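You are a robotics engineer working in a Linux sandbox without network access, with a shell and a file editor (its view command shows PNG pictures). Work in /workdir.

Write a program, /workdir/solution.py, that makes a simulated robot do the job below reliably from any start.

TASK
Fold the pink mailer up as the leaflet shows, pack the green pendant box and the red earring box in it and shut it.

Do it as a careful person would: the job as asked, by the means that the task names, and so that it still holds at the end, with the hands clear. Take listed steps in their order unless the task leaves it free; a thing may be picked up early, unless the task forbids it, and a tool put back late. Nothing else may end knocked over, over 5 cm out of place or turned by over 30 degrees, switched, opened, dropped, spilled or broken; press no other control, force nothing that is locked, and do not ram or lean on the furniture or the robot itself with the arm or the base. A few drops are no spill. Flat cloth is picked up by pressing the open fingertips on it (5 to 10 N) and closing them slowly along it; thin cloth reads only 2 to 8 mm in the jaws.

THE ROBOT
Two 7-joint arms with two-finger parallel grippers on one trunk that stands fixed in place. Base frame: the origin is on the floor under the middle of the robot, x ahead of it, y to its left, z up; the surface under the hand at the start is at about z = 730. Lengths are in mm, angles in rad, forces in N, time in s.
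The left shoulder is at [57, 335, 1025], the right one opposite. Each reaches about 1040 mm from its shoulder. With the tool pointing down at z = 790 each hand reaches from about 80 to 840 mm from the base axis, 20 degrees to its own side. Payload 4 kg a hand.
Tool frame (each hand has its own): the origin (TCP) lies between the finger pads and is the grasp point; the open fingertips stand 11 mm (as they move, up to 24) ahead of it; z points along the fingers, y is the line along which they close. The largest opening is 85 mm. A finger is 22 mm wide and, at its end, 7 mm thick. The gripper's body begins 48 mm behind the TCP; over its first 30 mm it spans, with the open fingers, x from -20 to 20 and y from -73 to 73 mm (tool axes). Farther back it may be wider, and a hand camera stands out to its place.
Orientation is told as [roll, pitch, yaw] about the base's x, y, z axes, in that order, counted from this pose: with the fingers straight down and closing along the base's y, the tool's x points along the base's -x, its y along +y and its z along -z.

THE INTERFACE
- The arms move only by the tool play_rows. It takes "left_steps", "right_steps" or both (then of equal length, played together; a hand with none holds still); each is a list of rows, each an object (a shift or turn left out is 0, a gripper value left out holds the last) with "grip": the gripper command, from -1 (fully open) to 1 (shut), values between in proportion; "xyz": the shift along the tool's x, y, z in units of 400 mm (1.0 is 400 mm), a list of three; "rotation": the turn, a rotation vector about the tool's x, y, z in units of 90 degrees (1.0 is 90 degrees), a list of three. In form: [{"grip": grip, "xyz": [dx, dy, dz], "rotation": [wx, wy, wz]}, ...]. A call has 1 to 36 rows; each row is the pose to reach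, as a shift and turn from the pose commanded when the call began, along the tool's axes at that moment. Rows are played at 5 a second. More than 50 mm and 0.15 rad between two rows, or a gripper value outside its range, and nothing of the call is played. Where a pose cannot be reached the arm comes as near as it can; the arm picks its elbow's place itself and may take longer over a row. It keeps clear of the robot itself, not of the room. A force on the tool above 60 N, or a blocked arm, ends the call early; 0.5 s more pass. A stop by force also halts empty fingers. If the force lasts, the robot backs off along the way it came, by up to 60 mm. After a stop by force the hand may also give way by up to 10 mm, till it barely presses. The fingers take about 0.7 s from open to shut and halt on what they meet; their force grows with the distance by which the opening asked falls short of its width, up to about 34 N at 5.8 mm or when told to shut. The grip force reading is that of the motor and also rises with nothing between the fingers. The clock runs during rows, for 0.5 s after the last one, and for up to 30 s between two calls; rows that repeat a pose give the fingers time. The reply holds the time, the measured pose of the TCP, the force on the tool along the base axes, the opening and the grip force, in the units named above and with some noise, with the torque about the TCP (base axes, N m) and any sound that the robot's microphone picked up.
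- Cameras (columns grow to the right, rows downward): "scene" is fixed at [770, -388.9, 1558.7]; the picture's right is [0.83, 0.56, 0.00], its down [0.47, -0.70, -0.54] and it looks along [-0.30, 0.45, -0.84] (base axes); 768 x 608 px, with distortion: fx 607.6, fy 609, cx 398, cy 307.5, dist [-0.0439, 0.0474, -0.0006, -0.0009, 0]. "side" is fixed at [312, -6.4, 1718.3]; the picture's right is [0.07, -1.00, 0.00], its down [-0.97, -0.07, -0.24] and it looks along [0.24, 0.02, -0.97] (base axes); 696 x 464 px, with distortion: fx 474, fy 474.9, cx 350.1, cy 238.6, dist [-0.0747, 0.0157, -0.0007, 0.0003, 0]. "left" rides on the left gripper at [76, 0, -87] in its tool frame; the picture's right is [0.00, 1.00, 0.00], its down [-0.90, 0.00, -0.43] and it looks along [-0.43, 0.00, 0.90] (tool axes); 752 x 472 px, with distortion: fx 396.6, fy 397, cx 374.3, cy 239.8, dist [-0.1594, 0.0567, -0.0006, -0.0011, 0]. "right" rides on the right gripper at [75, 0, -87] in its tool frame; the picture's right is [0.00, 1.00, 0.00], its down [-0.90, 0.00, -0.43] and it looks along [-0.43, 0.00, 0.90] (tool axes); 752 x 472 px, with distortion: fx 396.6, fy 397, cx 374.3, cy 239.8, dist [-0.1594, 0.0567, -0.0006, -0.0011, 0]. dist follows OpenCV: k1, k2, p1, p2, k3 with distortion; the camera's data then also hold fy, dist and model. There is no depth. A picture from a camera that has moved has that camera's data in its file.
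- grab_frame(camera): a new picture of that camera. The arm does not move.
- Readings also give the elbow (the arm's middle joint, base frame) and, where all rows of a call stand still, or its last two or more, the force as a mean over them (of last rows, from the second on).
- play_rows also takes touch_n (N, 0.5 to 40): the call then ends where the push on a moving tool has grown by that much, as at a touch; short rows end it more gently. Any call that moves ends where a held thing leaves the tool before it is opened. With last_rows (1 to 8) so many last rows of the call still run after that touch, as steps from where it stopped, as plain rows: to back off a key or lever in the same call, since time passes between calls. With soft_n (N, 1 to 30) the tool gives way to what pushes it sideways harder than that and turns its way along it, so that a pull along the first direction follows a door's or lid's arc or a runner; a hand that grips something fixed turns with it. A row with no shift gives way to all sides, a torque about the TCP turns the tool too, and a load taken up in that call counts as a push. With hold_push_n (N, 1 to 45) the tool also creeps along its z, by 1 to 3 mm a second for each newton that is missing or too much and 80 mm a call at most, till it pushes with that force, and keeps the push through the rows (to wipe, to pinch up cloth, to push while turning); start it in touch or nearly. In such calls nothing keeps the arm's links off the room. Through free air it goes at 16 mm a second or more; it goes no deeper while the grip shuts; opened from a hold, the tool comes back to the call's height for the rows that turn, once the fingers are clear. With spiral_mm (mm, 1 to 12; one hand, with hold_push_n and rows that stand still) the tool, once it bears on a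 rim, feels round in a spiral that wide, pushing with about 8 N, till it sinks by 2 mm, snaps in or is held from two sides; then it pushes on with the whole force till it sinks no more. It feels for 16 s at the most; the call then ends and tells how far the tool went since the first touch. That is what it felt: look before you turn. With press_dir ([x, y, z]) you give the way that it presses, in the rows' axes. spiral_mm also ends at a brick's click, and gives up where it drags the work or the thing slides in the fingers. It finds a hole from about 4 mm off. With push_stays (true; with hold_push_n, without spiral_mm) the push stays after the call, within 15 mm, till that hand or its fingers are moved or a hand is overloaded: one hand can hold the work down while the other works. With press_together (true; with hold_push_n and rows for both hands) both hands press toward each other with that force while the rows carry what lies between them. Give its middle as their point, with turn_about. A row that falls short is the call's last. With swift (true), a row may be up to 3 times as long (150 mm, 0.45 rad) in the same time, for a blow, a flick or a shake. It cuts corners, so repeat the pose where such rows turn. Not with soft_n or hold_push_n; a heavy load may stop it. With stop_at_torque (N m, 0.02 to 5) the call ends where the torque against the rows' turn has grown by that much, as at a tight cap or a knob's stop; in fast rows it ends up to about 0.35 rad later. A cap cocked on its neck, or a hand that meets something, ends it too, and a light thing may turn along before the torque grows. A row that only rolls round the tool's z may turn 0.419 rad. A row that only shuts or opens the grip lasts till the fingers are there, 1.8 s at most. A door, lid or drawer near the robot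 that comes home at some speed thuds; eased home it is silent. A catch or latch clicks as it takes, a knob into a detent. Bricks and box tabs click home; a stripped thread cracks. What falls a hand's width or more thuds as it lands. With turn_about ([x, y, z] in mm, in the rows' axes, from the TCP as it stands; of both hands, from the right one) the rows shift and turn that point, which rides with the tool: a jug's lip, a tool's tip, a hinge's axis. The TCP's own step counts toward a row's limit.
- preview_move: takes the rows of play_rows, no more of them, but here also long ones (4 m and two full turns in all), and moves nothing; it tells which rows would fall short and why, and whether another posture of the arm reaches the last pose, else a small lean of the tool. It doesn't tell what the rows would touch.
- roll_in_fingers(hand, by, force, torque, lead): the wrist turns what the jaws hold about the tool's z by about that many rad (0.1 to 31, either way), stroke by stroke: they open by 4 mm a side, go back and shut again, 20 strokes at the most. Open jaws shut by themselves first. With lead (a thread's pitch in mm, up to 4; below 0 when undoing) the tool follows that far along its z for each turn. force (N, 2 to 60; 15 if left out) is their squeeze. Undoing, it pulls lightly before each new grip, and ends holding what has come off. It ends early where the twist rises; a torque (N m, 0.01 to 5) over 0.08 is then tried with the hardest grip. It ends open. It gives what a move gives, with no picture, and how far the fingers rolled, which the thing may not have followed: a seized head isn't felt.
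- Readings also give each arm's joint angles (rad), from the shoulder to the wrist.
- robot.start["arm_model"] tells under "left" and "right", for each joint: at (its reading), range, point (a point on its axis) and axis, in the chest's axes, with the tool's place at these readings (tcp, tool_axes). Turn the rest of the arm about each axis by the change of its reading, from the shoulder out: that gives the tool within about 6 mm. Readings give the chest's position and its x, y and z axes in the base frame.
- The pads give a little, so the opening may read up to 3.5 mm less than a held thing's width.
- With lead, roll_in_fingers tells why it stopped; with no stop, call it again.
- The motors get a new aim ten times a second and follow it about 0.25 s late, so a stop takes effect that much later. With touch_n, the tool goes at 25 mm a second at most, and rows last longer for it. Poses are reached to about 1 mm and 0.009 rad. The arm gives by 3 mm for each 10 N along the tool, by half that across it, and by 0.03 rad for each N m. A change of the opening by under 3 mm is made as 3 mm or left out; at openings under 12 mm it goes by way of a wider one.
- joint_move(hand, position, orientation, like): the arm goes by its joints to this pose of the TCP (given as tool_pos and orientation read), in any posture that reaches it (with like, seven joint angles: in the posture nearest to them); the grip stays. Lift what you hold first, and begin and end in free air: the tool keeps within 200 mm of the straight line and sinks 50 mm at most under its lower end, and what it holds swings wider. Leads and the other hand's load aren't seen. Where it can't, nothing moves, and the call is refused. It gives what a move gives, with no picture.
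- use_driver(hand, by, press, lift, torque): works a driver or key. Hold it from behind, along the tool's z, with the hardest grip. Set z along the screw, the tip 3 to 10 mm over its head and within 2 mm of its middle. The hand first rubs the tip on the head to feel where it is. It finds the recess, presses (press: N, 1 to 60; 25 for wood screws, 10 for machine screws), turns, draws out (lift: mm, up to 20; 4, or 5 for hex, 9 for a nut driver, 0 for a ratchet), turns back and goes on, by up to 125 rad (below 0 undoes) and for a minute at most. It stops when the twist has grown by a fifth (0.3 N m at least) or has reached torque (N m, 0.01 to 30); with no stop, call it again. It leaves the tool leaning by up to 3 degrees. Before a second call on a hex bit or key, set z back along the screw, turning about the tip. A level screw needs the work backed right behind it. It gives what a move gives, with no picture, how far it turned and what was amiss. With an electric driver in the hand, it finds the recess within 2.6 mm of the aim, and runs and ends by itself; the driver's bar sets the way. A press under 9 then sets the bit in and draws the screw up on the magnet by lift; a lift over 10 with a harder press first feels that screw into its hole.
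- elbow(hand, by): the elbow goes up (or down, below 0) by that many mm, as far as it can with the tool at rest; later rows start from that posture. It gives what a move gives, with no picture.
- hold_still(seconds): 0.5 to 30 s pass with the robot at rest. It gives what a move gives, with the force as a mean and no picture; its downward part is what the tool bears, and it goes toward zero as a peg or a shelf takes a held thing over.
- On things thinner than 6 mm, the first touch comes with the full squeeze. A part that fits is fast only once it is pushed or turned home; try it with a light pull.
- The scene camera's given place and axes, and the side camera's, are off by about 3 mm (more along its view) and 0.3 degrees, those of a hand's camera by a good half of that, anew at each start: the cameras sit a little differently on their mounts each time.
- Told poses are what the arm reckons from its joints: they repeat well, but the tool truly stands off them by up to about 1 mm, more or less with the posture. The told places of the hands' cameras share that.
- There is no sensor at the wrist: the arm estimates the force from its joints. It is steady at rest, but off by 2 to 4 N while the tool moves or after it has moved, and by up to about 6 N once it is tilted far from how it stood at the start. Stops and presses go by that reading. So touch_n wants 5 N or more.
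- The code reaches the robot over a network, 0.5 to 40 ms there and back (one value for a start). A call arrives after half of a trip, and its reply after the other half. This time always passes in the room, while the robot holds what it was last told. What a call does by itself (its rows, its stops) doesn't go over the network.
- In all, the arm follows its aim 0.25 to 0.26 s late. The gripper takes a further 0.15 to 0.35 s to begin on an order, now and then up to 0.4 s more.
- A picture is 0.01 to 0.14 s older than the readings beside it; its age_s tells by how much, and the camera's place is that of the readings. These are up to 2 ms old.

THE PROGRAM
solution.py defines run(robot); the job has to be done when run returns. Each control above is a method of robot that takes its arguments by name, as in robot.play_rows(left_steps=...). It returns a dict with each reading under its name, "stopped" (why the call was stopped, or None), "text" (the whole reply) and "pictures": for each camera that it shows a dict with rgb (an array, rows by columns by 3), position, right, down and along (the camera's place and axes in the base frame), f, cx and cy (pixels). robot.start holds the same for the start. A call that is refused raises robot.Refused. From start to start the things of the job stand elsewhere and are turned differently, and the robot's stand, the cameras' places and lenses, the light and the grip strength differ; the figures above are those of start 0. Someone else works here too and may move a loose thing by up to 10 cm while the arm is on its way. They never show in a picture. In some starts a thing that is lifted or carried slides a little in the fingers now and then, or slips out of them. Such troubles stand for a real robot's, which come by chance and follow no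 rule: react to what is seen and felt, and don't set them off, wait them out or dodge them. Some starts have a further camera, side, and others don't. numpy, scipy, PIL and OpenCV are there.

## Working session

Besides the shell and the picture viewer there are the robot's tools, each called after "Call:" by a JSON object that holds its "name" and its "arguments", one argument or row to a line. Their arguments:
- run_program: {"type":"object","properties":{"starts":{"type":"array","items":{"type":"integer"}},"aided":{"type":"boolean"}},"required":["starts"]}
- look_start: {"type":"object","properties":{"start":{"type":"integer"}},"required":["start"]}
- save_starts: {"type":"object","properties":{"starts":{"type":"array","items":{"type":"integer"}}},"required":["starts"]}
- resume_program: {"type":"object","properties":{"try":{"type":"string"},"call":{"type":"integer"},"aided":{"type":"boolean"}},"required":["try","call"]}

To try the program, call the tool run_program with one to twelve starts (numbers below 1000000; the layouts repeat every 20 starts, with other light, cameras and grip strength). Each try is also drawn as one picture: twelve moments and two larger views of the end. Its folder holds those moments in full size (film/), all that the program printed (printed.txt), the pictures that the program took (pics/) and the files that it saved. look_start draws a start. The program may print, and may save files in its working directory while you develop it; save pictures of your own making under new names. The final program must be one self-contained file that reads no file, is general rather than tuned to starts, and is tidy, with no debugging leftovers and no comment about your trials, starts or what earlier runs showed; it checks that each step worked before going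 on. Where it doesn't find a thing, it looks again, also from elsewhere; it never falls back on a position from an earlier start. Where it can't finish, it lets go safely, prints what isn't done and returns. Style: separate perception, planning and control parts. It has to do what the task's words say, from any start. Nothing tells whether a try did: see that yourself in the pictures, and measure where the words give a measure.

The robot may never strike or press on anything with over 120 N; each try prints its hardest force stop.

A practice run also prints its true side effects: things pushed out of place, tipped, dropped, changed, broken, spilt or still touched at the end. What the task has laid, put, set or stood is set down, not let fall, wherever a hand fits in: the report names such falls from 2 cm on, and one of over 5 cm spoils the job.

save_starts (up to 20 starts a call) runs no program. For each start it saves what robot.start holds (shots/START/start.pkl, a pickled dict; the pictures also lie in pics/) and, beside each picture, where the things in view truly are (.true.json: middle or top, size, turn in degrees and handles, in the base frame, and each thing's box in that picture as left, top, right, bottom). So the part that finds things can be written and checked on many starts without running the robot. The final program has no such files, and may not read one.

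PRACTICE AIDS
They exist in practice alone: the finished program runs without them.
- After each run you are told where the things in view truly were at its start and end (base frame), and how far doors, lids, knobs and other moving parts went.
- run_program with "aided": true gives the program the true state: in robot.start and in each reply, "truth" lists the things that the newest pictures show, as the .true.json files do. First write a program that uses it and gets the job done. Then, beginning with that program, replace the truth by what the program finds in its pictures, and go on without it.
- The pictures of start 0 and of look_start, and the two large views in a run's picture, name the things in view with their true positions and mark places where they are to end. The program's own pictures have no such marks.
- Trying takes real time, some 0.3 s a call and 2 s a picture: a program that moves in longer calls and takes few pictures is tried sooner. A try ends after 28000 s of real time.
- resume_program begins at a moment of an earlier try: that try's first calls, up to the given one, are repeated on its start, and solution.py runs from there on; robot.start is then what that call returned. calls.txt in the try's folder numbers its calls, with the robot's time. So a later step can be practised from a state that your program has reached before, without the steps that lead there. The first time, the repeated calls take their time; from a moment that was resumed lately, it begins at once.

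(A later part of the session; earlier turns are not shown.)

Call:
{"name": "run_program", "arguments": {
  "starts": [80,81,82,83,84,85,86,87,88,89,90,91],
  "aided": true
}}

```text
start 80: the program ran to its end; ended at 764 s after 385 calls; force stops 0; side effects: order pendant was dropped, not set down; green pendant box was let fall 8 cm into its place; picture: runs/061_start80/film.png
truly, at the start (base frame, mm): pink mailer middle [476.0, 122.0, 731.0], turned -133.0 degrees; green pendant box middle [685.0, -174.0, 740.0], turned -107.0 degrees; pink mailer inside top [479.0, 119.0, 733.0], turned -133.0 degrees; red earring box middle [548.0, -150.0, 741.0], turned -92.0 degrees; pink mailer left front ear middle [486.0, 256.0, 731.0], turned to -0.0 degrees (shut 90.0, open 0.0); pink mailer left wall top middle [581.0, 232.0, 731.0], turned to 0.0 degrees (shut 90.0, open 0.0); pink mailer left inner wall middle [605.0, 258.0, 731.0], turned to 0.0 degrees (shut 90.0, open 0.0); pink mailer left outer wall middle [556.0, 206.0, 731.0], turned to -0.0 degrees (shut 90.0, open 0.0); pink mailer front wall middle [414.0, 181.0, 731.0], turned to 0.0 degrees (shut 90.0, open 0.0); pink mailer left back ear middle [610.0, 139.0, 731.0], turned to 0.0 degrees (shut 90.0, open 0.0); purple t-shirt middle [446.0, 485.0, 754.0], its own corners (two of the hem, then the upper outer ends) [[402.0, 507.0, 735.0], [434.0, 503.0, 736.0], [384.0, 516.0, 737.0], [477.0, 432.0, 735.0]], the middle of its top edge [453.0, 554.0, 736.0], 28% lying open; shirt tray middle [540.0, 494.0, 750.0], turned -90.0 degrees; pink mailer back wall middle [539.0, 62.0, 731.0], turned to -0.0 degrees (shut 90.0, open 0.0); blue t-shirt middle [637.0, 502.0, 757.0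], its own corners (two of the hem, then the upper outer ends) [[686.0, 557.0, 769.0], [688.0, 406.0, 736.0], [542.0, 487.0, 735.0], [669.0, 576.0, 761.0]], the middle of its top edge [683.0, 568.0, 736.0], 25% lying open; pink mailer left lid wing middle [667.0, 74.0, 731.0], turned to 0.0 degrees (shut 90.0, open 0.0); folded teal t-shirt middle [515.0, -301.0, 760.0], turned -89.0 degrees
truly, at the end (base frame, mm): pink mailer middle [398.0, 68.0, 731.0], turned -91.0 degrees; green pendant box middle [397.0, 103.0, 743.0], turned -90.0 degrees; pink mailer inside top [402.0, 68.0, 733.0], turned -91.0 degrees; red earring box middle [400.0, 31.0, 744.0], turned -3.0 degrees; pink mailer right wall top middle [397.0, -12.0, 796.0], turned to 92.9 degrees (shut 90.0, open 0.0); pink mailer left wall top middle [399.0, 148.0, 796.0], turned to 92.9 degrees (shut 90.0, open 0.0); pink mailer right outer wall middle [397.0, -15.0, 764.0], turned to 89.6 degrees (shut 90.0, open 0.0); pink mailer right inner wall middle [397.0, -8.0, 764.0], turned to 86.5 degrees (shut 90.0, open 0.0); pink mailer right lid wing middle [399.0, -3.0, 770.0], turned to 92.4 degrees (shut 90.0, open 0.0); pink mailer right front ear middle [367.0, -12.0, 763.0], turned to 89.5 degrees (shut 90.0, open 0.0); pink mailer right back ear middle [427.0, -12.0, 762.0], turned to 89.5 degrees (shut 90.0, open 0.0); pink mailer left front ear middle [368.0, 149.0, 763.0], turned to 89.5 degrees (shut 90.0, open 0.0); pink mailer left outer wall middle [399.0, 152.0, 764.0], turned to 89.6 degrees (shut 90.0, open 0.0); pink mailer left inner wall middle [399.0, 145.0, 764.0], turned to 86.5 degrees (shut 90.0, open 0.0); pink mailer left lid wing middle [400.0, 138.0, 770.0], turned to 95.1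 degrees (shut 90.0, open 0.0); pink mailer left back ear middle [428.0, 148.0, 762.0], turned to 89.5 degrees (shut 90.0, open 0.0)
truly, parts that move: pink mailer left front ear turns from 90 (shut) to 0 (open) degrees: -0 at the start, -35.2 to 158.7 on the way, 89.5 at the end; pink mailer left wall top turns from 90 (shut) to 0 (open) degrees: 0 at the start, -1.6 to 98.9 on the way, 92.9 at the end; pink mailer left inner wall turns from 90 (shut) to 0 (open) degrees: 0 at the start, 0 to 110.1 on the way, 86.5 at the end; pink mailer left outer wall turns from 90 (shut) to 0 (open) degrees: -0 at the start, -0.3 to 90.4 on the way, 89.6 at the end; pink mailer front wall turns from 90 (shut) to 0 (open) degrees: 0 at the start, 0 to 150.5 on the way, 89.2 at the end; pink mailer left back ear turns from 90 (shut) to 0 (open) degrees: 0 at the start, -25.3 to 151.5 on the way, 89.5 at the end; pink mailer back wall turns from 90 (shut) to 0 (open) degrees: -0 at the start, -0.1 to 147.2 on the way, 91.2 at the end; pink mailer left lid wing turns from 90 (shut) to 0 (open) degrees: 0 at the start, 0 to 164.6 on the way, 95.1 at the end
forced drop 3
While packing the green pendant box: dropped on purpose.
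Done #383 t763
back=91 flap=88 front=89 LBE=90 LFE=90 LI=86 LO=90 LS=93 LW=95 lid=91 RBE=90 RFE=90 RI=86 RO=90 RS=93 RW=92 -68,398,-1

start 81: the program ran to its end; ended at 711 s after 348 calls; force stops 0; side effects: none; picture: runs/061_start81/film.png
truly, at the start (base frame, mm): pink mailer middle [406.0, 69.0, 731.0], turned -117.0 degrees; green pendant box middle [649.0, -180.0, 740.0], turned -78.0 degrees; pink mailer inside top [410.0, 68.0, 733.0], turned -117.0 degrees; red earring box middle [519.0, -159.0, 741.0], turned -90.0 degrees; folded teal t-shirt middle [465.0, -301.0, 760.0], turned -89.0 degrees; folded teal t-shirt middle [473.0, -298.0, 740.0], turned -91.0 degrees; pink mailer left outer wall middle [460.0, 172.0, 731.0], turned to -0.0 degrees (shut 90.0, open 0.0); pink mailer left wall top middle [476.0, 204.0, 731.0], turned to 0.0 degrees (shut 90.0, open 0.0); pink mailer left front ear middle [378.0, 201.0, 731.0], turned to -0.0 degrees (shut 90.0, open 0.0); pink mailer right lid wing middle [515.0, -95.0, 731.0], turned to 0.0 degrees (shut 90.0, open 0.0); pink mailer left back ear middle [530.0, 123.0, 731.0], turned to 0.0 degrees (shut 90.0, open 0.0); pink mailer left inner wall middle [492.0, 236.0, 731.0], turned to 0.0 degrees (shut 90.0, open 0.0); pink mailer front wall middle [330.0, 109.0, 731.0], turned to 0.0 degrees (shut 90.0, open 0.0); pink mailer back wall middle [483.0, 30.0, 731.0], turned to -0.0 degrees (shut 90.0, open 0.0); pink mailer right back ear middle [434.0, -62.0, 731.0], turned to 0.0 degrees (shut 90.0, open 0.0); pink mailer right inner wall middle [321.0, -97.0, 731.0], turned to 0.0 degrees (shut 90.0, open 0.0)
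truly, at the end (base frame, mm): pink mailer middle [409.0, 62.0, 731.0], turned -91.0 degrees; green pendant box middle [412.0, 96.0, 743.0], turned -92.0 degrees; pink mailer inside top [413.0, 62.0, 733.0], turned -91.0 degrees; red earring box middle [412.0, 24.0, 744.0], turned -1.0 degrees; pink mailer right wall top middle [407.0, -18.0, 796.0], turned to 92.8 degrees (shut 90.0, open 0.0); pink mailer left wall top middle [411.0, 143.0, 796.0], turned to 92.5 degrees (shut 90.0, open 0.0); pink mailer right outer wall middle [407.0, -21.0, 764.0], turned to 89.6 degrees (shut 90.0, open 0.0); pink mailer right lid wing middle [409.0, -9.0, 770.0], turned to 91.2 degrees (shut 90.0, open 0.0); pink mailer right front ear middle [377.0, -17.0, 763.0], turned to 89.5 degrees (shut 90.0, open 0.0); pink mailer right inner wall middle [407.0, -14.0, 764.0], turned to 86.5 degrees (shut 90.0, open 0.0); pink mailer left front ear middle [380.0, 143.0, 763.0], turned to 89.5 degrees (shut 90.0, open 0.0); pink mailer right back ear middle [437.0, -18.0, 762.0], turned to 89.5 degrees (shut 90.0, open 0.0); pink mailer left outer wall middle [411.0, 146.0, 764.0], turned to 89.6 degrees (shut 90.0, open 0.0); pink mailer left inner wall middle [411.0, 139.0, 764.0], turned to 86.9 degrees (shut 90.0, open 0.0); pink mailer left lid wing middle [412.0, 133.0, 770.0], turned to 92.7 degrees (shut 90.0, open 0.0); pink mailer left back ear middle [440.0, 142.0, 762.0], turned to 89.5 degrees (shut 90.0, open 0.0)
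truly, parts that move: pink mailer left outer wall turns from 90 (shut) to 0 (open) degrees: -0 at the start, -0.4 to 90.4 on the way, 89.6 at the end; pink mailer left wall top turns from 90 (shut) to 0 (open) degrees: 0 at the start, -4.9 to 95.9 on the way, 92.5 at the end; pink mailer left front ear turns from 90 (shut) to 0 (open) degrees: -0 at the start, -38.5 to 159 on the way, 89.5 at the end; pink mailer right lid wing turns from 90 (shut) to 0 (open) degrees: 0 at the start, -0.6 to 158.5 on the way, 91.2 at the end; pink mailer left back ear turns from 90 (shut) to 0 (open) degrees: 0 at the start, -27.8 to 154.3 on the way, 89.5 at the end; pink mailer left inner wall turns from 90 (shut) to 0 (open) degrees: 0 at the start, 0 to 109.7 on the way, 86.9 at the end; pink mailer front wall turns from 90 (shut) to 0 (open) degrees: 0 at the start, 0 to 151.3 on the way, 89.3 at the end; pink mailer back wall turns from 90 (shut) to 0 (open) degrees: -0 at the start, -0.1 to 148.4 on the way, 91.1 at the end
Done #346 t710
back=91 flap=88 front=89 LBE=90 LFE=90 LI=87 LO=90 LS=92 LW=93 lid=91 RBE=90 RFE=90 RI=86 RO=90 RS=93 RW=91 -62,409,-1

start 82: the program ran to its end; ended at 746 s after 367 calls; force stops 0; side effects: none; picture: runs/061_start82/film.png
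truly, at the start (base frame, mm): pink mailer middle [532.0, 44.0, 731.0], turned -85.0 degrees; green pendant box middle [741.0, -229.0, 740.0], turned -79.0 degrees; pink mailer inside top [536.0, 45.0, 733.0], turned -85.0 degrees; red earring box middle [641.0, -183.0, 741.0], turned -93.0 degrees; yellow duster middle [470.0, -638.0, 742.0], its own corners [[571.0, -592.0, 739.0], [543.0, -659.0, 737.0], [386.0, -707.0, 731.0], [372.0, -571.0, 731.0]], 40% lying open; pink mailer left front ear middle [438.0, 140.0, 731.0], turned to -0.0 degrees (shut 90.0, open 0.0); pink mailer front wall middle [446.0, 37.0, 731.0], turned to 0.0 degrees (shut 90.0, open 0.0); pink mailer left outer wall middle [521.0, 160.0, 731.0], turned to -0.0 degrees (shut 90.0, open 0.0); pink mailer left wall top middle [518.0, 196.0, 731.0], turned to 0.0 degrees (shut 90.0, open 0.0); pink mailer left inner wall middle [515.0, 231.0, 731.0], turned to 0.0 degrees (shut 90.0, open 0.0); pink mailer left back ear middle [607.0, 155.0, 731.0], turned to 0.0 degrees (shut 90.0, open 0.0); pink mailer right front ear middle [456.0, -66.0, 731.0], turned to -0.0 degrees (shut 90.0, open 0.0); pink mailer back wall middle [618.0, 52.0, 731.0], turned to -0.0 degrees (shut 90.0, open 0.0); pink mailer right outer wall middle [542.0, -71.0, 731.0], turned to -0.0 degrees (shut 90.0, open 0.0); pink mailer right wall top middle [545.0, -107.0, 731.0], turned to 0.0 degrees (shut 90.0, open 0.0); pink mailer right back ear middle [626.0, -51.0, 731.0], turned to 0.0 degrees (shut 90.0, open 0.0)
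truly, at the end (base frame, mm): pink mailer middle [429.0, 38.0, 731.0], turned -90.0 degrees; green pendant box middle [432.0, 75.0, 743.0], turned -90.0 degrees; pink mailer inside top [433.0, 38.0, 733.0], turned -90.0 degrees; red earring box middle [432.0, 4.0, 744.0], turned -90.0 degrees; pink mailer right wall top middle [428.0, -42.0, 796.0], turned to 93.1 degrees (shut 90.0, open 0.0); pink mailer right outer wall middle [428.0, -45.0, 764.0], turned to 89.6 degrees (shut 90.0, open 0.0); pink mailer left wall top middle [429.0, 119.0, 796.0], turned to 92.5 degrees (shut 90.0, open 0.0); pink mailer right inner wall middle [428.0, -38.0, 764.0], turned to 86.3 degrees (shut 90.0, open 0.0); pink mailer right front ear middle [398.0, -41.0, 763.0], turned to 89.5 degrees (shut 90.0, open 0.0); pink mailer right lid wing middle [429.0, -31.0, 770.0], turned to 95.0 degrees (shut 90.0, open 0.0); pink mailer right back ear middle [458.0, -42.0, 762.0], turned to 89.5 degrees (shut 90.0, open 0.0); pink mailer left front ear middle [399.0, 119.0, 763.0], turned to 89.5 degrees (shut 90.0, open 0.0); pink mailer left outer wall middle [429.0, 122.0, 764.0], turned to 89.6 degrees (shut 90.0, open 0.0); pink mailer left inner wall middle [429.0, 115.0, 764.0], turned to 86.8 degrees (shut 90.0, open 0.0); pink mailer left lid wing middle [431.0, 109.0, 770.0], turned to 92.6 degrees (shut 90.0, open 0.0); pink mailer left back ear middle [459.0, 118.0, 762.0], turned to 89.5 degrees (shut 90.0, open 0.0)
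truly, parts that move: pink mailer left front ear turns from 90 (shut) to 0 (open) degrees: -0 at the start, -41.9 to 156.9 on the way, 89.5 at the end; pink mailer front wall turns from 90 (shut) to 0 (open) degrees: 0 at the start, 0 to 152.3 on the way, 89.2 at the end; pink mailer left outer wall turns from 90 (shut) to 0 (open) degrees: -0 at the start, -0.3 to 90.4 on the way, 89.6 at the end; pink mailer left wall top turns from 90 (shut) to 0 (open) degrees: 0 at the start, -5.5 to 94.7 on the way, 92.5 at the end; pink mailer left inner wall turns from 90 (shut) to 0 (open) degrees: 0 at the start, 0 to 110.2 on the way, 86.8 at the end; pink mailer left back ear turns from 90 (shut) to 0 (open) degrees: 0 at the start, -24 to 147.6 on the way, 89.5 at the end; pink mailer right front ear turns from 90 (shut) to 0 (open) degrees: -0 at the start, -41.9 to 155 on the way, 89.5 at the end; pink mailer back wall turns from 90 (shut) to 0 (open) degrees: -0 at the start, -0 to 146.7 on the way, 91.2 at the end
Done #365 t745
back=91 flap=88 front=89 LBE=90 LFE=90 LI=87 LO=90 LS=92 LW=93 lid=91 RBE=90 RFE=90 RI=86 RO=90 RS=93 RW=95 -38,429,0

start 83: the program ran to its end; ended at 787 s after 408 calls; force stops 0; side effects: none; picture: runs/061_start83/film.png
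truly, at the start (base frame, mm): pink mailer middle [339.0, 102.0, 731.0], turned -75.0 degrees; green pendant box middle [572.0, -133.0, 740.0], turned -82.0 degrees; pink mailer inside top [342.0, 103.0, 733.0], turned -75.0 degrees; red earring box middle [485.0, -147.0, 741.0], turned -80.0 degrees; folded teal t-shirt middle [415.0, -301.0, 760.0], turned -89.0 degrees; folded teal t-shirt middle [423.0, -298.0, 740.0], turned -91.0 degrees; pink mailer left lid wing middle [479.0, 239.0, 731.0], turned to 0.0 degrees (shut 90.0, open 0.0); pink mailer lid middle [504.0, 146.0, 731.0], turned to -0.0 degrees (shut 90.0, open 0.0); pink mailer right inner wall middle [387.0, -79.0, 731.0], turned to 0.0 degrees (shut 90.0, open 0.0); pink mailer tuck flap middle [582.0, 167.0, 731.0], turned to -0.0 degrees (shut 90.0, open 0.0); pink mailer left back ear middle [394.0, 224.0, 731.0], turned to 0.0 degrees (shut 90.0, open 0.0); pink mailer back wall middle [422.0, 124.0, 731.0], turned to -0.0 degrees (shut 90.0, open 0.0); pink mailer right wall top middle [378.0, -45.0, 731.0], turned to 0.0 degrees (shut 90.0, open 0.0); pink mailer right lid wing middle [529.0, 54.0, 731.0], turned to 0.0 degrees (shut 90.0, open 0.0); pink mailer left outer wall middle [308.0, 214.0, 731.0], turned to -0.0 degrees (shut 90.0, open 0.0); pink mailer right outer wall middle [369.0, -10.0, 731.0], turned to -0.0 degrees (shut 90.0, open 0.0)
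truly, at the end (base frame, mm): pink mailer middle [410.0, 70.0, 731.0], turned -92.0 degrees; green pendant box middle [412.0, 107.0, 743.0], turned -91.0 degrees; pink mailer inside top [414.0, 70.0, 733.0], turned -92.0 degrees; red earring box middle [409.0, 36.0, 744.0], turned -92.0 degrees; pink mailer right wall top middle [408.0, -10.0, 796.0], turned to 93.0 degrees (shut 90.0, open 0.0); pink mailer right outer wall middle [408.0, -13.0, 764.0], turned to 89.6 degrees (shut 90.0, open 0.0); pink mailer left wall top middle [412.0, 150.0, 796.0], turned to 92.6 degrees (shut 90.0, open 0.0); pink mailer right lid wing middle [410.0, -2.0, 770.0], turned to 91.0 degrees (shut 90.0, open 0.0); pink mailer right inner wall middle [408.0, -6.0, 764.0], turned to 86.3 degrees (shut 90.0, open 0.0); pink mailer right front ear middle [378.0, -9.0, 763.0], turned to 89.5 degrees (shut 90.0, open 0.0); pink mailer right back ear middle [438.0, -11.0, 762.0], turned to 89.5 degrees (shut 90.0, open 0.0); pink mailer left front ear middle [382.0, 151.0, 763.0], turned to 89.5 degrees (shut 90.0, open 0.0); pink mailer left outer wall middle [413.0, 154.0, 764.0], turned to 89.6 degrees (shut 90.0, open 0.0); pink mailer left inner wall middle [412.0, 146.0, 764.0], turned to 86.7 degrees (shut 90.0, open 0.0); pink mailer left lid wing middle [414.0, 141.0, 770.0], turned to 92.3 degrees (shut 90.0, open 0.0); folded teal t-shirt middle [415.0, -301.0, 760.0], turned -89.0 degrees
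truly, parts that move: pink mailer left lid wing turns from 90 (shut) to 0 (open) degrees: 0 at the start, 0 to 158.3 on the way, 92.3 at the end; pink mailer lid turns from 90 (shut) to 0 (open) degrees: -0 at the start, -4.5 to 91.4 on the way, 91.4 at the end; pink mailer right inner wall turns from 90 (shut) to 0 (open) degrees: 0 at the start, 0 to 108.6 on the way, 86.3 at the end; pink mailer tuck flap turns from 90 (shut) to 0 (open) degrees: -0 at the start, -0 to 127.1 on the way, 88.2 at the end; pink mailer left back ear turns from 90 (shut) to 0 (open) degrees: 0 at the start, -28.1 to 142.2 on the way, 89.5 at the end; pink mailer back wall turns from 90 (shut) to 0 (open) degrees: -0 at the start, -0 to 148.5 on the way, 91.2 at the end; pink mailer right wall top turns from 90 (shut) to 0 (open) degrees: 0 at the start, -5.1 to 99.3 on the way, 93 at the end; pink mailer right lid wing turns from 90 (shut) to 0 (open) degrees: 0 at the start, -0.4 to 156.9 on the way, 91 at the end
Done #406 t786
back=91 flap=88 front=89 LBE=90 LFE=90 LI=87 LO=90 LS=93 LW=92 lid=91 RBE=90 RFE=90 RI=86 RO=90 RS=93 RW=91 -70,410,-2

start 84: the program ran to its end; ended at 703 s after 359 calls; force stops 0; side effects: order pendant was dropped, not set down; green pendant box was let fall 8 cm into its place; picture: runs/061_start84/film.png
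truly, at the start (base frame, mm): pink mailer middle [383.0, 232.0, 731.0], turned -106.0 degrees; green pendant box middle [606.0, 4.0, 740.0], turned -99.0 degrees; pink mailer inside top [387.0, 231.0, 733.0], turned -106.0 degrees; red earring box middle [485.0, -1.0, 741.0], turned -95.0 degrees; folded teal t-shirt middle [465.0, -151.0, 760.0], turned -89.0 degrees; folded teal t-shirt middle [473.0, -148.0, 740.0], turned -91.0 degrees; pink mailer left back ear middle [493.0, 309.0, 731.0], turned to 0.0 degrees (shut 90.0, open 0.0); pink mailer left lid wing middle [574.0, 278.0, 731.0], turned to 0.0 degrees (shut 90.0, open 0.0); pink mailer left inner wall middle [434.0, 412.0, 731.0], turned to 0.0 degrees (shut 90.0, open 0.0); pink mailer right lid wing middle [523.0, 93.0, 731.0], turned to 0.0 degrees (shut 90.0, open 0.0); pink mailer right back ear middle [437.0, 109.0, 731.0], turned to 0.0 degrees (shut 90.0, open 0.0); pink mailer left wall top middle [424.0, 378.0, 731.0], turned to 0.0 degrees (shut 90.0, open 0.0); pink mailer right inner wall middle [333.0, 52.0, 731.0], turned to 0.0 degrees (shut 90.0, open 0.0); pink mailer left outer wall middle [415.0, 344.0, 731.0], turned to -0.0 degrees (shut 90.0, open 0.0); pink mailer right wall top middle [342.0, 86.0, 731.0], turned to 0.0 degrees (shut 90.0, open 0.0); pink mailer right outer wall middle [352.0, 120.0, 731.0], turned to -0.0 degrees (shut 90.0, open 0.0)
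truly, at the end (base frame, mm): pink mailer middle [432.0, 226.0, 731.0], turned -89.0 degrees; green pendant box middle [430.0, 263.0, 743.0], turned -88.0 degrees; pink mailer inside top [436.0, 226.0, 733.0], turned -89.0 degrees; red earring box middle [436.0, 191.0, 744.0], turned 0.0 degrees; pink mailer right wall top middle [433.0, 146.0, 796.0], turned to 93.0 degrees (shut 90.0, open 0.0); pink mailer left wall top middle [432.0, 307.0, 796.0], turned to 92.6 degrees (shut 90.0, open 0.0); pink mailer right outer wall middle [433.0, 143.0, 764.0], turned to 89.6 degrees (shut 90.0, open 0.0); pink mailer right front ear middle [403.0, 146.0, 763.0], turned to 89.5 degrees (shut 90.0, open 0.0); pink mailer right inner wall middle [433.0, 150.0, 764.0], turned to 86.4 degrees (shut 90.0, open 0.0); pink mailer right lid wing middle [434.0, 156.0, 770.0], turned to 93.7 degrees (shut 90.0, open 0.0); pink mailer right back ear middle [463.0, 147.0, 762.0], turned to 89.5 degrees (shut 90.0, open 0.0); pink mailer left front ear middle [401.0, 306.0, 763.0], turned to 89.5 degrees (shut 90.0, open 0.0); pink mailer left outer wall middle [432.0, 310.0, 764.0], turned to 89.6 degrees (shut 90.0, open 0.0); pink mailer left inner wall middle [432.0, 303.0, 764.0], turned to 86.8 degrees (shut 90.0, open 0.0); pink mailer left lid wing middle [433.0, 298.0, 770.0], turned to 91.3 degrees (shut 90.0, open 0.0); pink mailer left back ear middle [461.0, 307.0, 762.0], turned to 89.5 degrees (shut 90.0, open 0.0)
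truly, parts that move: pink mailer left back ear turns from 90 (shut) to 0 (open) degrees: 0 at the start, -26.2 to 147.4 on the way, 89.5 at the end; pink mailer left lid wing turns from 90 (shut) to 0 (open) degrees: 0 at the start, 0 to 156.6 on the way, 91.3 at the end; pink mailer left inner wall turns from 90 (shut) to 0 (open) degrees: 0 at the start, 0 to 110.2 on the way, 86.8 at the end; pink mailer right lid wing turns from 90 (shut) to 0 (open) degrees: 0 at the start, -0.2 to 160.5 on the way, 93.7 at the end; pink mailer right back ear turns from 90 (shut) to 0 (open) degrees: 0 at the start, -26.2 to 154 on the way, 89.5 at the end; pink mailer left wall top turns from 90 (shut) to 0 (open) degrees: 0 at the start, -5.4 to 97.1 on the way, 92.6 at the end; pink mailer right inner wall turns from 90 (shut) to 0 (open) degrees: 0 at the start, -0.2 to 109.7 on the way, 86.4 at the end; pink mailer left outer wall turns from 90 (shut) to 0 (open) degrees: -0 at the start, -0 to 90.4 on the way, 89.6 at the end
forced drop -10
While packing the green pendant box: dropped on purpose.
Done #357 t702
back=91 flap=88 front=89 LBE=90 LFE=90 LI=87 LO=90 LS=93 LW=91 lid=91 RBE=90 RFE=90 RI=86 RO=90 RS=93 RW=94 -226,432,1

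start 85: the program ran to its end; ended at 822 s after 418 calls; force stops 0; side effects: none; picture: runs/061_start85/film.png
truly, at the start (base frame, mm): pink mailer middle [342.0, 219.0, 731.0], turned -117.0 degrees; green pendant box middle [581.0, -44.0, 740.0], turned -64.0 degrees; pink mailer inside top [345.0, 217.0, 733.0], turned -117.0 degrees; red earring box middle [498.0, -37.0, 741.0], turned -88.0 degrees; pink flannel middle [559.0, -473.0, 749.0], its own corners [[552.0, -492.0, 731.0], [590.0, -562.0, 731.0], [614.0, -520.0, 749.0], [482.0, -412.0, 731.0]], 23% lying open; yellow duster middle [320.0, -488.0, 742.0], its own corners [[421.0, -442.0, 739.0], [393.0, -509.0, 737.0], [236.0, -557.0, 731.0], [222.0, -421.0, 731.0]], 40% lying open; pink mailer left inner wall middle [427.0, 386.0, 731.0], turned to 0.0 degrees (shut 90.0, open 0.0); blue t-shirt middle [537.0, 602.0, 757.0], its own corners (two of the hem, then the upper outer ends) [[586.0, 657.0, 769.0], [588.0, 506.0, 736.0], [442.0, 587.0, 735.0], [569.0, 676.0, 761.0]], the middle of its top edge [583.0, 668.0, 736.0], 25% lying open; pink mailer left wall top middle [411.0, 354.0, 731.0], turned to 0.0 degrees (shut 90.0, open 0.0); pink mailer left outer wall middle [394.0, 322.0, 731.0], turned to -0.0 degrees (shut 90.0, open 0.0); pink mailer left back ear middle [465.0, 273.0, 731.0], turned to 0.0 degrees (shut 90.0, open 0.0); shirt tray middle [440.0, 594.0, 750.0], turned -90.0 degrees; pink mailer left lid wing middle [538.0, 227.0, 731.0], turned to 0.0 degrees (shut 90.0, open 0.0); purple t-shirt middle [346.0, 585.0, 754.0], its own corners (two of the hem, then the upper outer ends) [[302.0, 607.0, 735.0], [334.0, 603.0, 736.0], [284.0, 616.0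, 737.0], [376.0, 532.0, 735.0]], the middle of its top edge [353.0, 654.0, 736.0], 28% lying open; pink mailer left front ear middle [313.0, 350.0, 731.0], turned to -0.0 degrees (shut 90.0, open 0.0); pink mailer back wall middle [419.0, 180.0, 731.0], turned to -0.0 degrees (shut 90.0, open 0.0)
truly, at the end (base frame, mm): pink mailer middle [408.0, 168.0, 731.0], turned -90.0 degrees; green pendant box middle [411.0, 203.0, 743.0], turned 90.0 degrees; pink mailer inside top [412.0, 168.0, 733.0], turned -90.0 degrees; red earring box middle [414.0, 132.0, 744.0], turned -90.0 degrees; pink mailer right wall top middle [407.0, 88.0, 796.0], turned to 92.8 degrees (shut 90.0, open 0.0); pink mailer left wall top middle [409.0, 249.0, 796.0], turned to 92.7 degrees (shut 90.0, open 0.0); pink mailer right outer wall middle [407.0, 85.0, 764.0], turned to 89.6 degrees (shut 90.0, open 0.0); pink mailer right inner wall middle [408.0, 92.0, 764.0], turned to 86.6 degrees (shut 90.0, open 0.0); pink mailer right lid wing middle [409.0, 97.0, 770.0], turned to 92.0 degrees (shut 90.0, open 0.0); pink mailer right front ear middle [377.0, 89.0, 763.0], turned to 89.5 degrees (shut 90.0, open 0.0); pink mailer right back ear middle [437.0, 88.0, 762.0], turned to 89.5 degrees (shut 90.0, open 0.0); pink mailer left front ear middle [378.0, 249.0, 763.0], turned to 89.5 degrees (shut 90.0, open 0.0); pink mailer left outer wall middle [409.0, 252.0, 764.0], turned to 89.6 degrees (shut 90.0, open 0.0); pink mailer left inner wall middle [409.0, 245.0, 764.0], turned to 86.7 degrees (shut 90.0, open 0.0); pink mailer left lid wing middle [410.0, 240.0, 770.0], turned to 91.9 degrees (shut 90.0, open 0.0); folded teal t-shirt middle [415.0, -201.0, 760.0], turned -89.0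 degrees
truly, parts that move: pink mailer left inner wall turns from 90 (shut) to 0 (open) degrees: 0 at the start, 0 to 108.9 on the way, 86.7 at the end; pink mailer left wall top turns from 90 (shut) to 0 (open) degrees: 0 at the start, -5.2 to 97.6 on the way, 92.7 at the end; pink mailer left outer wall turns from 90 (shut) to 0 (open) degrees: -0 at the start, -0 to 90.4 on the way, 89.6 at the end; pink mailer left back ear turns from 90 (shut) to 0 (open) degrees: 0 at the start, -27.8 to 150 on the way, 89.5 at the end; pink mailer left lid wing turns from 90 (shut) to 0 (open) degrees: 0 at the start, 0 to 157.9 on the way, 91.9 at the end; pink mailer left front ear turns from 90 (shut) to 0 (open) degrees: -0 at the start, -38.5 to 160 on the way, 89.5 at the end; pink mailer back wall turns from 90 (shut) to 0 (open) degrees: -0 at the start, -0 to 148.4 on the way, 91.2 at the end; pink mailer right back ear turns from 90 (shut) to 0 (open) degrees: 0 at the start, -27.8 to 151.1 on the way, 89.5 at the end
forced drop 88
While packing the green pendant box: dropped on purpose.
Done #416 t822
back=91 flap=88 front=89 LBE=90 LFE=90 LI=87 LO=90 LS=93 LW=92 lid=91 RBE=90 RFE=90 RI=87 RO=90 RS=93 RW=92 -168,408,0

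start 86: the program ran to its end; ended at 799 s after 416 calls; force stops 0; side effects: order pendant was dropped, not set down; green pendant box was let fall 8 cm into its place; picture: runs/061_start86/film.png
truly, at the start (base frame, mm): pink mailer middle [354.0, -13.0, 731.0], turned -100.0 degrees; green pendant box middle [598.0, -216.0, 740.0], turned -80.0 degrees; pink mailer inside top [358.0, -14.0, 733.0], turned -100.0 degrees; red earring box middle [469.0, -209.0, 741.0], turned -90.0 degrees; folded teal t-shirt middle [415.0, -351.0, 760.0], turned -89.0 degrees; folded teal t-shirt middle [423.0, -348.0, 740.0], turned -91.0 degrees; pink mailer left lid wing middle [540.0, 51.0, 731.0], turned to 0.0 degrees (shut 90.0, open 0.0); pink mailer left back ear middle [456.0, 74.0, 731.0], turned to 0.0 degrees (shut 90.0, open 0.0); pink mailer left inner wall middle [387.0, 171.0, 731.0], turned to 0.0 degrees (shut 90.0, open 0.0); pink mailer left wall top middle [381.0, 136.0, 731.0], turned to 0.0 degrees (shut 90.0, open 0.0); pink mailer left outer wall middle [374.0, 101.0, 731.0], turned to -0.0 degrees (shut 90.0, open 0.0); pink mailer lid middle [523.0, -43.0, 731.0], turned to -0.0 degrees (shut 90.0, open 0.0); pink mailer back wall middle [439.0, -28.0, 731.0], turned to -0.0 degrees (shut 90.0, open 0.0); mailer leaflet middle [767.0, -15.0, 863.0], turned -88.0 degrees; pink mailer right lid wing middle [506.0, -138.0, 731.0], turned to 0.0 degrees (shut 90.0, open 0.0); pink mailer tuck flap middle [602.0, -58.0, 731.0], turned to -0.0 degrees (shut 90.0, open 0.0)
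truly, at the end (base frame, mm): pink mailer middle [411.0, 30.0, 731.0], turned -90.0 degrees; green pendant box middle [410.0, -10.0, 743.0], turned -91.0 degrees; pink mailer inside top [415.0, 30.0, 733.0], turned -90.0 degrees; red earring box middle [414.0, 64.0, 744.0], turned 0.0 degrees; pink mailer right wall top middle [410.0, -50.0, 796.0], turned to 92.9 degrees (shut 90.0, open 0.0); pink mailer right outer wall middle [410.0, -53.0, 764.0], turned to 89.6 degrees (shut 90.0, open 0.0); pink mailer left wall top middle [411.0, 111.0, 796.0], turned to 92.6 degrees (shut 90.0, open 0.0); pink mailer right front ear middle [379.0, -50.0, 763.0], turned to 89.5 degrees (shut 90.0, open 0.0); pink mailer right lid wing middle [411.0, -41.0, 770.0], turned to 90.9 degrees (shut 90.0, open 0.0); pink mailer right inner wall middle [410.0, -46.0, 764.0], turned to 86.4 degrees (shut 90.0, open 0.0); pink mailer right back ear middle [439.0, -50.0, 762.0], turned to 89.5 degrees (shut 90.0, open 0.0); pink mailer left front ear middle [381.0, 111.0, 763.0], turned to 89.5 degrees (shut 90.0, open 0.0); pink mailer left outer wall middle [411.0, 114.0, 764.0], turned to 89.6 degrees (shut 90.0, open 0.0); pink mailer left inner wall middle [411.0, 107.0, 764.0], turned to 86.8 degrees (shut 90.0, open 0.0); pink mailer left lid wing middle [412.0, 101.0, 770.0], turned to 92.3 degrees (shut 90.0, open 0.0); pink mailer left back ear middle [441.0, 110.0, 762.0], turned to 89.5 degrees (shut 90.0, open 0.0)
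truly, parts that move: pink mailer left lid wing turns from 90 (shut) to 0 (open) degrees: 0 at the start, 0 to 158.4 on the way, 92.3 at the end; pink mailer left back ear turns from 90 (shut) to 0 (open) degrees: 0 at the start, -27.8 to 143.2 on the way, 89.5 at the end; pink mailer left inner wall turns from 90 (shut) to 0 (open) degrees: 0 at the start, -0.1 to 110.3 on the way, 86.8 at the end; pink mailer left wall top turns from 90 (shut) to 0 (open) degrees: 0 at the start, -5.3 to 97.5 on the way, 92.6 at the end; pink mailer left outer wall turns from 90 (shut) to 0 (open) degrees: -0 at the start, -0.1 to 90.4 on the way, 89.6 at the end; pink mailer lid turns from 90 (shut) to 0 (open) degrees: -0 at the start, -4.6 to 91.4 on the way, 91.4 at the end; pink mailer back wall turns from 90 (shut) to 0 (open) degrees: -0 at the start, -0 to 148.3 on the way, 91.1 at the end; pink mailer right lid wing turns from 90 (shut) to 0 (open) degrees: 0 at the start, -0.5 to 155.9 on the way, 90.9 at the end
forced drop 38
While packing the green pendant box: dropped on purpose.
Done #414 t798
back=91 flap=88 front=89 LBE=90 LFE=90 LI=87 LO=90 LS=93 LW=92 lid=91 RBE=90 RFE=90 RI=86 RO=90 RS=93 RW=91 -30,411,0

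start 87: the program ran to its end; ended at 684 s after 332 calls; force stops 0; side effects: none; picture: runs/061_start87/film.png
truly, at the start (base frame, mm): pink mailer middle [438.0, 137.0, 731.0], turned -69.0 degrees; green pendant box middle [657.0, -90.0, 740.0], turned -118.0 degrees; pink mailer inside top [442.0, 138.0, 733.0], turned -69.0 degrees; red earring box middle [570.0, -110.0, 741.0], turned -89.0 degrees; pink mailer left lid wing middle [563.0, 288.0, 731.0], turned to 0.0 degrees (shut 90.0, open 0.0); pink mailer left back ear middle [480.0, 264.0, 731.0], turned to 0.0 degrees (shut 90.0, open 0.0); pink mailer lid middle [598.0, 199.0, 731.0], turned to -0.0 degrees (shut 90.0, open 0.0); folded teal t-shirt middle [515.0, -251.0, 760.0], turned -89.0 degrees; pink mailer tuck flap middle [674.0, 228.0, 731.0], turned to -0.0 degrees (shut 90.0, open 0.0); pink mailer back wall middle [519.0, 168.0, 731.0], turned to -0.0 degrees (shut 90.0, open 0.0); folded teal t-shirt middle [523.0, -248.0, 740.0], turned -91.0 degrees; pink mailer left outer wall middle [396.0, 245.0, 731.0], turned to -0.0 degrees (shut 90.0, open 0.0); pink mailer left wall top middle [383.0, 278.0, 731.0], turned to 0.0 degrees (shut 90.0, open 0.0); pink mailer left inner wall middle [371.0, 311.0, 731.0], turned to 0.0 degrees (shut 90.0, open 0.0); pink mailer right inner wall middle [505.0, -38.0, 731.0], turned to 0.0 degrees (shut 90.0, open 0.0); pink mailer right lid wing middle [633.0, 109.0, 731.0], turned to 0.0 degrees (shut 90.0, open 0.0)
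truly, at the end (base frame, mm): pink mailer middle [385.0, 116.0, 731.0], turned -90.0 degrees; green pendant box middle [388.0, 154.0, 743.0], turned -89.0 degrees; pink mailer inside top [389.0, 116.0, 733.0], turned -90.0 degrees; red earring box middle [390.0, 82.0, 744.0], turned 1.0 degrees; pink mailer right wall top middle [385.0, 36.0, 796.0], turned to 93.0 degrees (shut 90.0, open 0.0); pink mailer right outer wall middle [385.0, 33.0, 764.0], turned to 89.6 degrees (shut 90.0, open 0.0); pink mailer left wall top middle [384.0, 196.0, 796.0], turned to 92.6 degrees (shut 90.0, open 0.0); pink mailer right front ear middle [355.0, 36.0, 763.0], turned to 89.5 degrees (shut 90.0, open 0.0); pink mailer right inner wall middle [385.0, 40.0, 764.0], turned to 86.3 degrees (shut 90.0, open 0.0); pink mailer right lid wing middle [387.0, 45.0, 770.0], turned to 92.4 degrees (shut 90.0, open 0.0); pink mailer right back ear middle [415.0, 36.0, 762.0], turned to 89.5 degrees (shut 90.0, open 0.0); pink mailer left front ear middle [354.0, 196.0, 763.0], turned to 89.5 degrees (shut 90.0, open 0.0); pink mailer left outer wall middle [384.0, 200.0, 764.0], turned to 89.6 degrees (shut 90.0, open 0.0); pink mailer left inner wall middle [384.0, 192.0, 764.0], turned to 86.7 degrees (shut 90.0, open 0.0); pink mailer left lid wing middle [386.0, 188.0, 770.0], turned to 91.1 degrees (shut 90.0, open 0.0); pink mailer left back ear middle [414.0, 196.0, 762.0], turned to 89.5 degrees (shut 90.0, open 0.0)
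truly, parts that move: pink mailer left lid wing turns from 90 (shut) to 0 (open) degrees: 0 at the start, 0 to 156.1 on the way, 91.1 at the end; pink mailer left back ear turns from 90 (shut) to 0 (open) degrees: 0 at the start, -27.8 to 149.6 on the way, 89.5 at the end; pink mailer lid turns from 90 (shut) to 0 (open) degrees: -0 at the start, -4.1 to 91.4 on the way, 91.4 at the end; pink mailer tuck flap turns from 90 (shut) to 0 (open) degrees: -0 at the start, -0 to 127 on the way, 88.3 at the end; pink mailer back wall turns from 90 (shut) to 0 (open) degrees: -0 at the start, -0.1 to 148.4 on the way, 91.2 at the end; pink mailer left outer wall turns from 90 (shut) to 0 (open) degrees: -0 at the start, -0.2 to 90.4 on the way, 89.6 at the end; pink mailer left wall top turns from 90 (shut) to 0 (open) degrees: 0 at the start, -3.8 to 95.3 on the way, 92.6 at the end; pink mailer left inner wall turns from 90 (shut) to 0 (open) degrees: 0 at the start, 0 to 109 on the way, 86.7 at the end
Done #330 t683
back=91 flap=88 front=89 LBE=90 LFE=90 LI=87 LO=90 LS=93 LW=91 lid=91 RBE=90 RFE=90 RI=86 RO=90 RS=93 RW=92 -116,385,0

start 88: the program ran to its end; ended at 720 s after 354 calls; force stops 0; side effects: order pendant was dropped, not set down; green pendant box was let fall 7 cm into its place; picture: runs/061_start88/film.png
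truly, at the start (base frame, mm): pink mailer middle [495.0, 283.0, 731.0], turned -97.0 degrees; green pendant box middle [681.0, -1.0, 740.0], turned -87.0 degrees; pink mailer inside top [499.0, 283.0, 733.0], turned -97.0 degrees; red earring box middle [580.0, 17.0, 741.0], turned -99.0 degrees; pink mailer left inner wall middle [517.0, 469.0, 731.0], turned to 0.0 degrees (shut 90.0, open 0.0); purple t-shirt middle [446.0, 635.0, 754.0], its own corners (two of the hem, then the upper outer ends) [[402.0, 657.0, 735.0], [434.0, 653.0, 736.0], [384.0, 666.0, 737.0], [476.0, 582.0, 735.0]], the middle of its top edge [453.0, 704.0, 736.0], 28% lying open; shirt tray middle [540.0, 644.0, 750.0], turned -90.0 degrees; pink mailer left wall top middle [513.0, 434.0, 731.0], turned to 0.0 degrees (shut 90.0, open 0.0); blue t-shirt middle [637.0, 652.0, 757.0], its own corners (two of the hem, then the upper outer ends) [[686.0, 707.0, 769.0], [688.0, 556.0, 736.0], [542.0, 637.0, 735.0], [669.0, 726.0, 761.0]], the middle of its top edge [683.0, 718.0, 736.0], 25% lying open; pink mailer left outer wall middle [509.0, 398.0, 731.0], turned to -0.0 degrees (shut 90.0, open 0.0); pink mailer left back ear middle [592.0, 376.0, 731.0], turned to 0.0 degrees (shut 90.0, open 0.0); pink mailer left front ear middle [423.0, 397.0, 731.0], turned to -0.0 degrees (shut 90.0, open 0.0); yellow duster middle [420.0, -438.0, 742.0], its own corners [[521.0, -392.0, 739.0], [493.0, -459.0, 737.0], [336.0, -507.0, 731.0], [322.0, -371.0, 731.0]], 40% lying open; pink mailer left lid wing middle [676.0, 358.0, 731.0], turned to 0.0 degrees (shut 90.0, open 0.0); pink flannel middle [659.0, -423.0, 749.0], its own corners [[652.0, -442.0, 731.0], [690.0, -512.0, 731.0], [714.0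, -470.0, 749.0], [582.0, -362.0, 731.0]], 23% lying open; pink mailer back wall middle [581.0, 273.0, 731.0], turned to -0.0 degrees (shut 90.0, open 0.0)
truly, at the end (base frame, mm): pink mailer middle [424.0, 217.0, 731.0], turned -90.0 degrees; green pendant box middle [422.0, 182.0, 743.0], turned -91.0 degrees; pink mailer inside top [428.0, 217.0, 733.0], turned -90.0 degrees; red earring box middle [425.0, 254.0, 744.0], turned -90.0 degrees; pink mailer right wall top middle [424.0, 137.0, 796.0], turned to 93.0 degrees (shut 90.0, open 0.0); pink mailer right outer wall middle [424.0, 134.0, 764.0], turned to 89.6 degrees (shut 90.0, open 0.0); pink mailer left wall top middle [424.0, 297.0, 796.0], turned to 92.6 degrees (shut 90.0, open 0.0); pink mailer right inner wall middle [424.0, 141.0, 764.0], turned to 86.4 degrees (shut 90.0, open 0.0); pink mailer right front ear middle [394.0, 137.0, 763.0], turned to 89.5 degrees (shut 90.0, open 0.0); pink mailer right lid wing middle [425.0, 147.0, 770.0], turned to 94.9 degrees (shut 90.0, open 0.0); pink mailer right back ear middle [454.0, 137.0, 762.0], turned to 89.5 degrees (shut 90.0, open 0.0); pink mailer left front ear middle [394.0, 297.0, 763.0], turned to 89.5 degrees (shut 90.0, open 0.0); pink mailer left outer wall middle [424.0, 301.0, 764.0], turned to 89.6 degrees (shut 90.0, open 0.0); pink mailer left inner wall middle [424.0, 293.0, 764.0], turned to 86.8 degrees (shut 90.0, open 0.0); pink mailer left lid wing middle [426.0, 288.0, 770.0], turned to 91.8 degrees (shut 90.0, open 0.0); pink mailer left back ear middle [454.0, 297.0, 762.0], turned to 89.5 degrees (shut 90.0, open 0.0)
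truly, parts that move: pink mailer left inner wall turns from 90 (shut) to 0 (open) degrees: 0 at the start, -0.1 to 109.6 on the way, 86.8 at the end; pink mailer left wall top turns from 90 (shut) to 0 (open) degrees: 0 at the start, -2.7 to 94.1 on the way, 92.6 at the end; pink mailer left outer wall turns from 90 (shut) to 0 (open) degrees: -0 at the start, -0 to 90.4 on the way, 89.6 at the end; pink mailer left back ear turns from 90 (shut) to 0 (open) degrees: 0 at the start, -26 to 150.5 on the way, 89.5 at the end; pink mailer left front ear turns from 90 (shut) to 0 (open) degrees: -0 at the start, -45.4 to 155.9 on the way, 89.5 at the end; pink mailer left lid wing turns from 90 (shut) to 0 (open) degrees: 0 at the start, 0 to 157.4 on the way, 91.8 at the end; pink mailer back wall turns from 90 (shut) to 0 (open) degrees: -0 at the start, -0 to 147.4 on the way, 91.2 at the end; pink mailer right outer wall turns from 90 (shut) to 0 (open) degrees: -0 at the start, -0.2 to 90.4 on the way, 89.6 at the end
forced drop 18
While packing the green pendant box: dropped on purpose.
Done #352 t720
back=91 flap=88 front=89 LBE=90 LFE=90 LI=87 LO=90 LS=93 LW=92 lid=91 RBE=90 RFE=90 RI=86 RO=90 RS=93 RW=95 -217,424,0

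start 89: the program ran to its end; ended at 712 s after 344 calls; force stops 0; side effects: order pendant was dropped, not set down; green pendant box was let fall 7 cm into its place; picture: runs/061_start89/film.png
truly, at the start (base frame, mm): pink mailer middle [467.0, 170.0, 731.0], turned -85.0 degrees; green pendant box middle [726.0, -92.0, 740.0], turned -112.0 degrees; pink mailer inside top [471.0, 170.0, 733.0], turned -85.0 degrees; red earring box middle [585.0, -79.0, 741.0], turned -104.0 degrees; pink mailer left back ear middle [542.0, 281.0, 731.0], turned to 0.0 degrees (shut 90.0, open 0.0); pink mailer left inner wall middle [450.0, 356.0, 731.0], turned to 0.0 degrees (shut 90.0, open 0.0); pink mailer left wall top middle [453.0, 321.0, 731.0], turned to 0.0 degrees (shut 90.0, open 0.0); folded teal t-shirt middle [565.0, -252.0, 760.0], turned -89.0 degrees; pink mailer left outer wall middle [456.0, 285.0, 731.0], turned to -0.0 degrees (shut 90.0, open 0.0); pink mailer left lid wing middle [629.0, 281.0, 731.0], turned to 0.0 degrees (shut 90.0, open 0.0); folded teal t-shirt middle [573.0, -248.0, 740.0], turned -91.0 degrees; purple t-shirt middle [496.0, 535.0, 754.0], its own corners (two of the hem, then the upper outer ends) [[452.0, 557.0, 735.0], [484.0, 553.0, 736.0], [434.0, 566.0, 737.0], [527.0, 481.0, 735.0]], the middle of its top edge [504.0, 604.0, 736.0], 28% lying open; pink mailer back wall middle [553.0, 178.0, 731.0], turned to -0.0 degrees (shut 90.0, open 0.0); shirt tray middle [590.0, 544.0, 750.0], turned -90.0 degrees; pink mailer left front ear middle [373.0, 265.0, 731.0], turned to -0.0 degrees (shut 90.0, open 0.0); pink mailer lid middle [638.0, 186.0, 731.0], turned to -0.0 degrees (shut 90.0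, open 0.0)
truly, at the end (base frame, mm): pink mailer middle [433.0, 112.0, 731.0], turned -89.0 degrees; green pendant box middle [432.0, 77.0, 743.0], turned 90.0 degrees; pink mailer inside top [437.0, 112.0, 733.0], turned -89.0 degrees; red earring box middle [437.0, 148.0, 744.0], turned -90.0 degrees; pink mailer right wall top middle [434.0, 31.0, 796.0], turned to 93.0 degrees (shut 90.0, open 0.0); pink mailer right outer wall middle [434.0, 28.0, 764.0], turned to 89.6 degrees (shut 90.0, open 0.0); pink mailer left wall top middle [432.0, 192.0, 796.0], turned to 92.5 degrees (shut 90.0, open 0.0); pink mailer right front ear middle [404.0, 31.0, 763.0], turned to 89.5 degrees (shut 90.0, open 0.0); pink mailer right inner wall middle [434.0, 35.0, 764.0], turned to 86.4 degrees (shut 90.0, open 0.0); pink mailer right lid wing middle [436.0, 41.0, 770.0], turned to 93.7 degrees (shut 90.0, open 0.0); pink mailer right back ear middle [464.0, 32.0, 762.0], turned to 89.5 degrees (shut 90.0, open 0.0); pink mailer left front ear middle [402.0, 191.0, 763.0], turned to 89.5 degrees (shut 90.0, open 0.0); pink mailer left outer wall middle [432.0, 195.0, 764.0], turned to 89.6 degrees (shut 90.0, open 0.0); pink mailer left inner wall middle [432.0, 188.0, 764.0], turned to 86.9 degrees (shut 90.0, open 0.0); pink mailer left lid wing middle [434.0, 183.0, 770.0], turned to 90.6 degrees (shut 90.0, open 0.0); pink mailer left back ear middle [462.0, 192.0, 762.0], turned to 89.5 degrees (shut 90.0, open 0.0)
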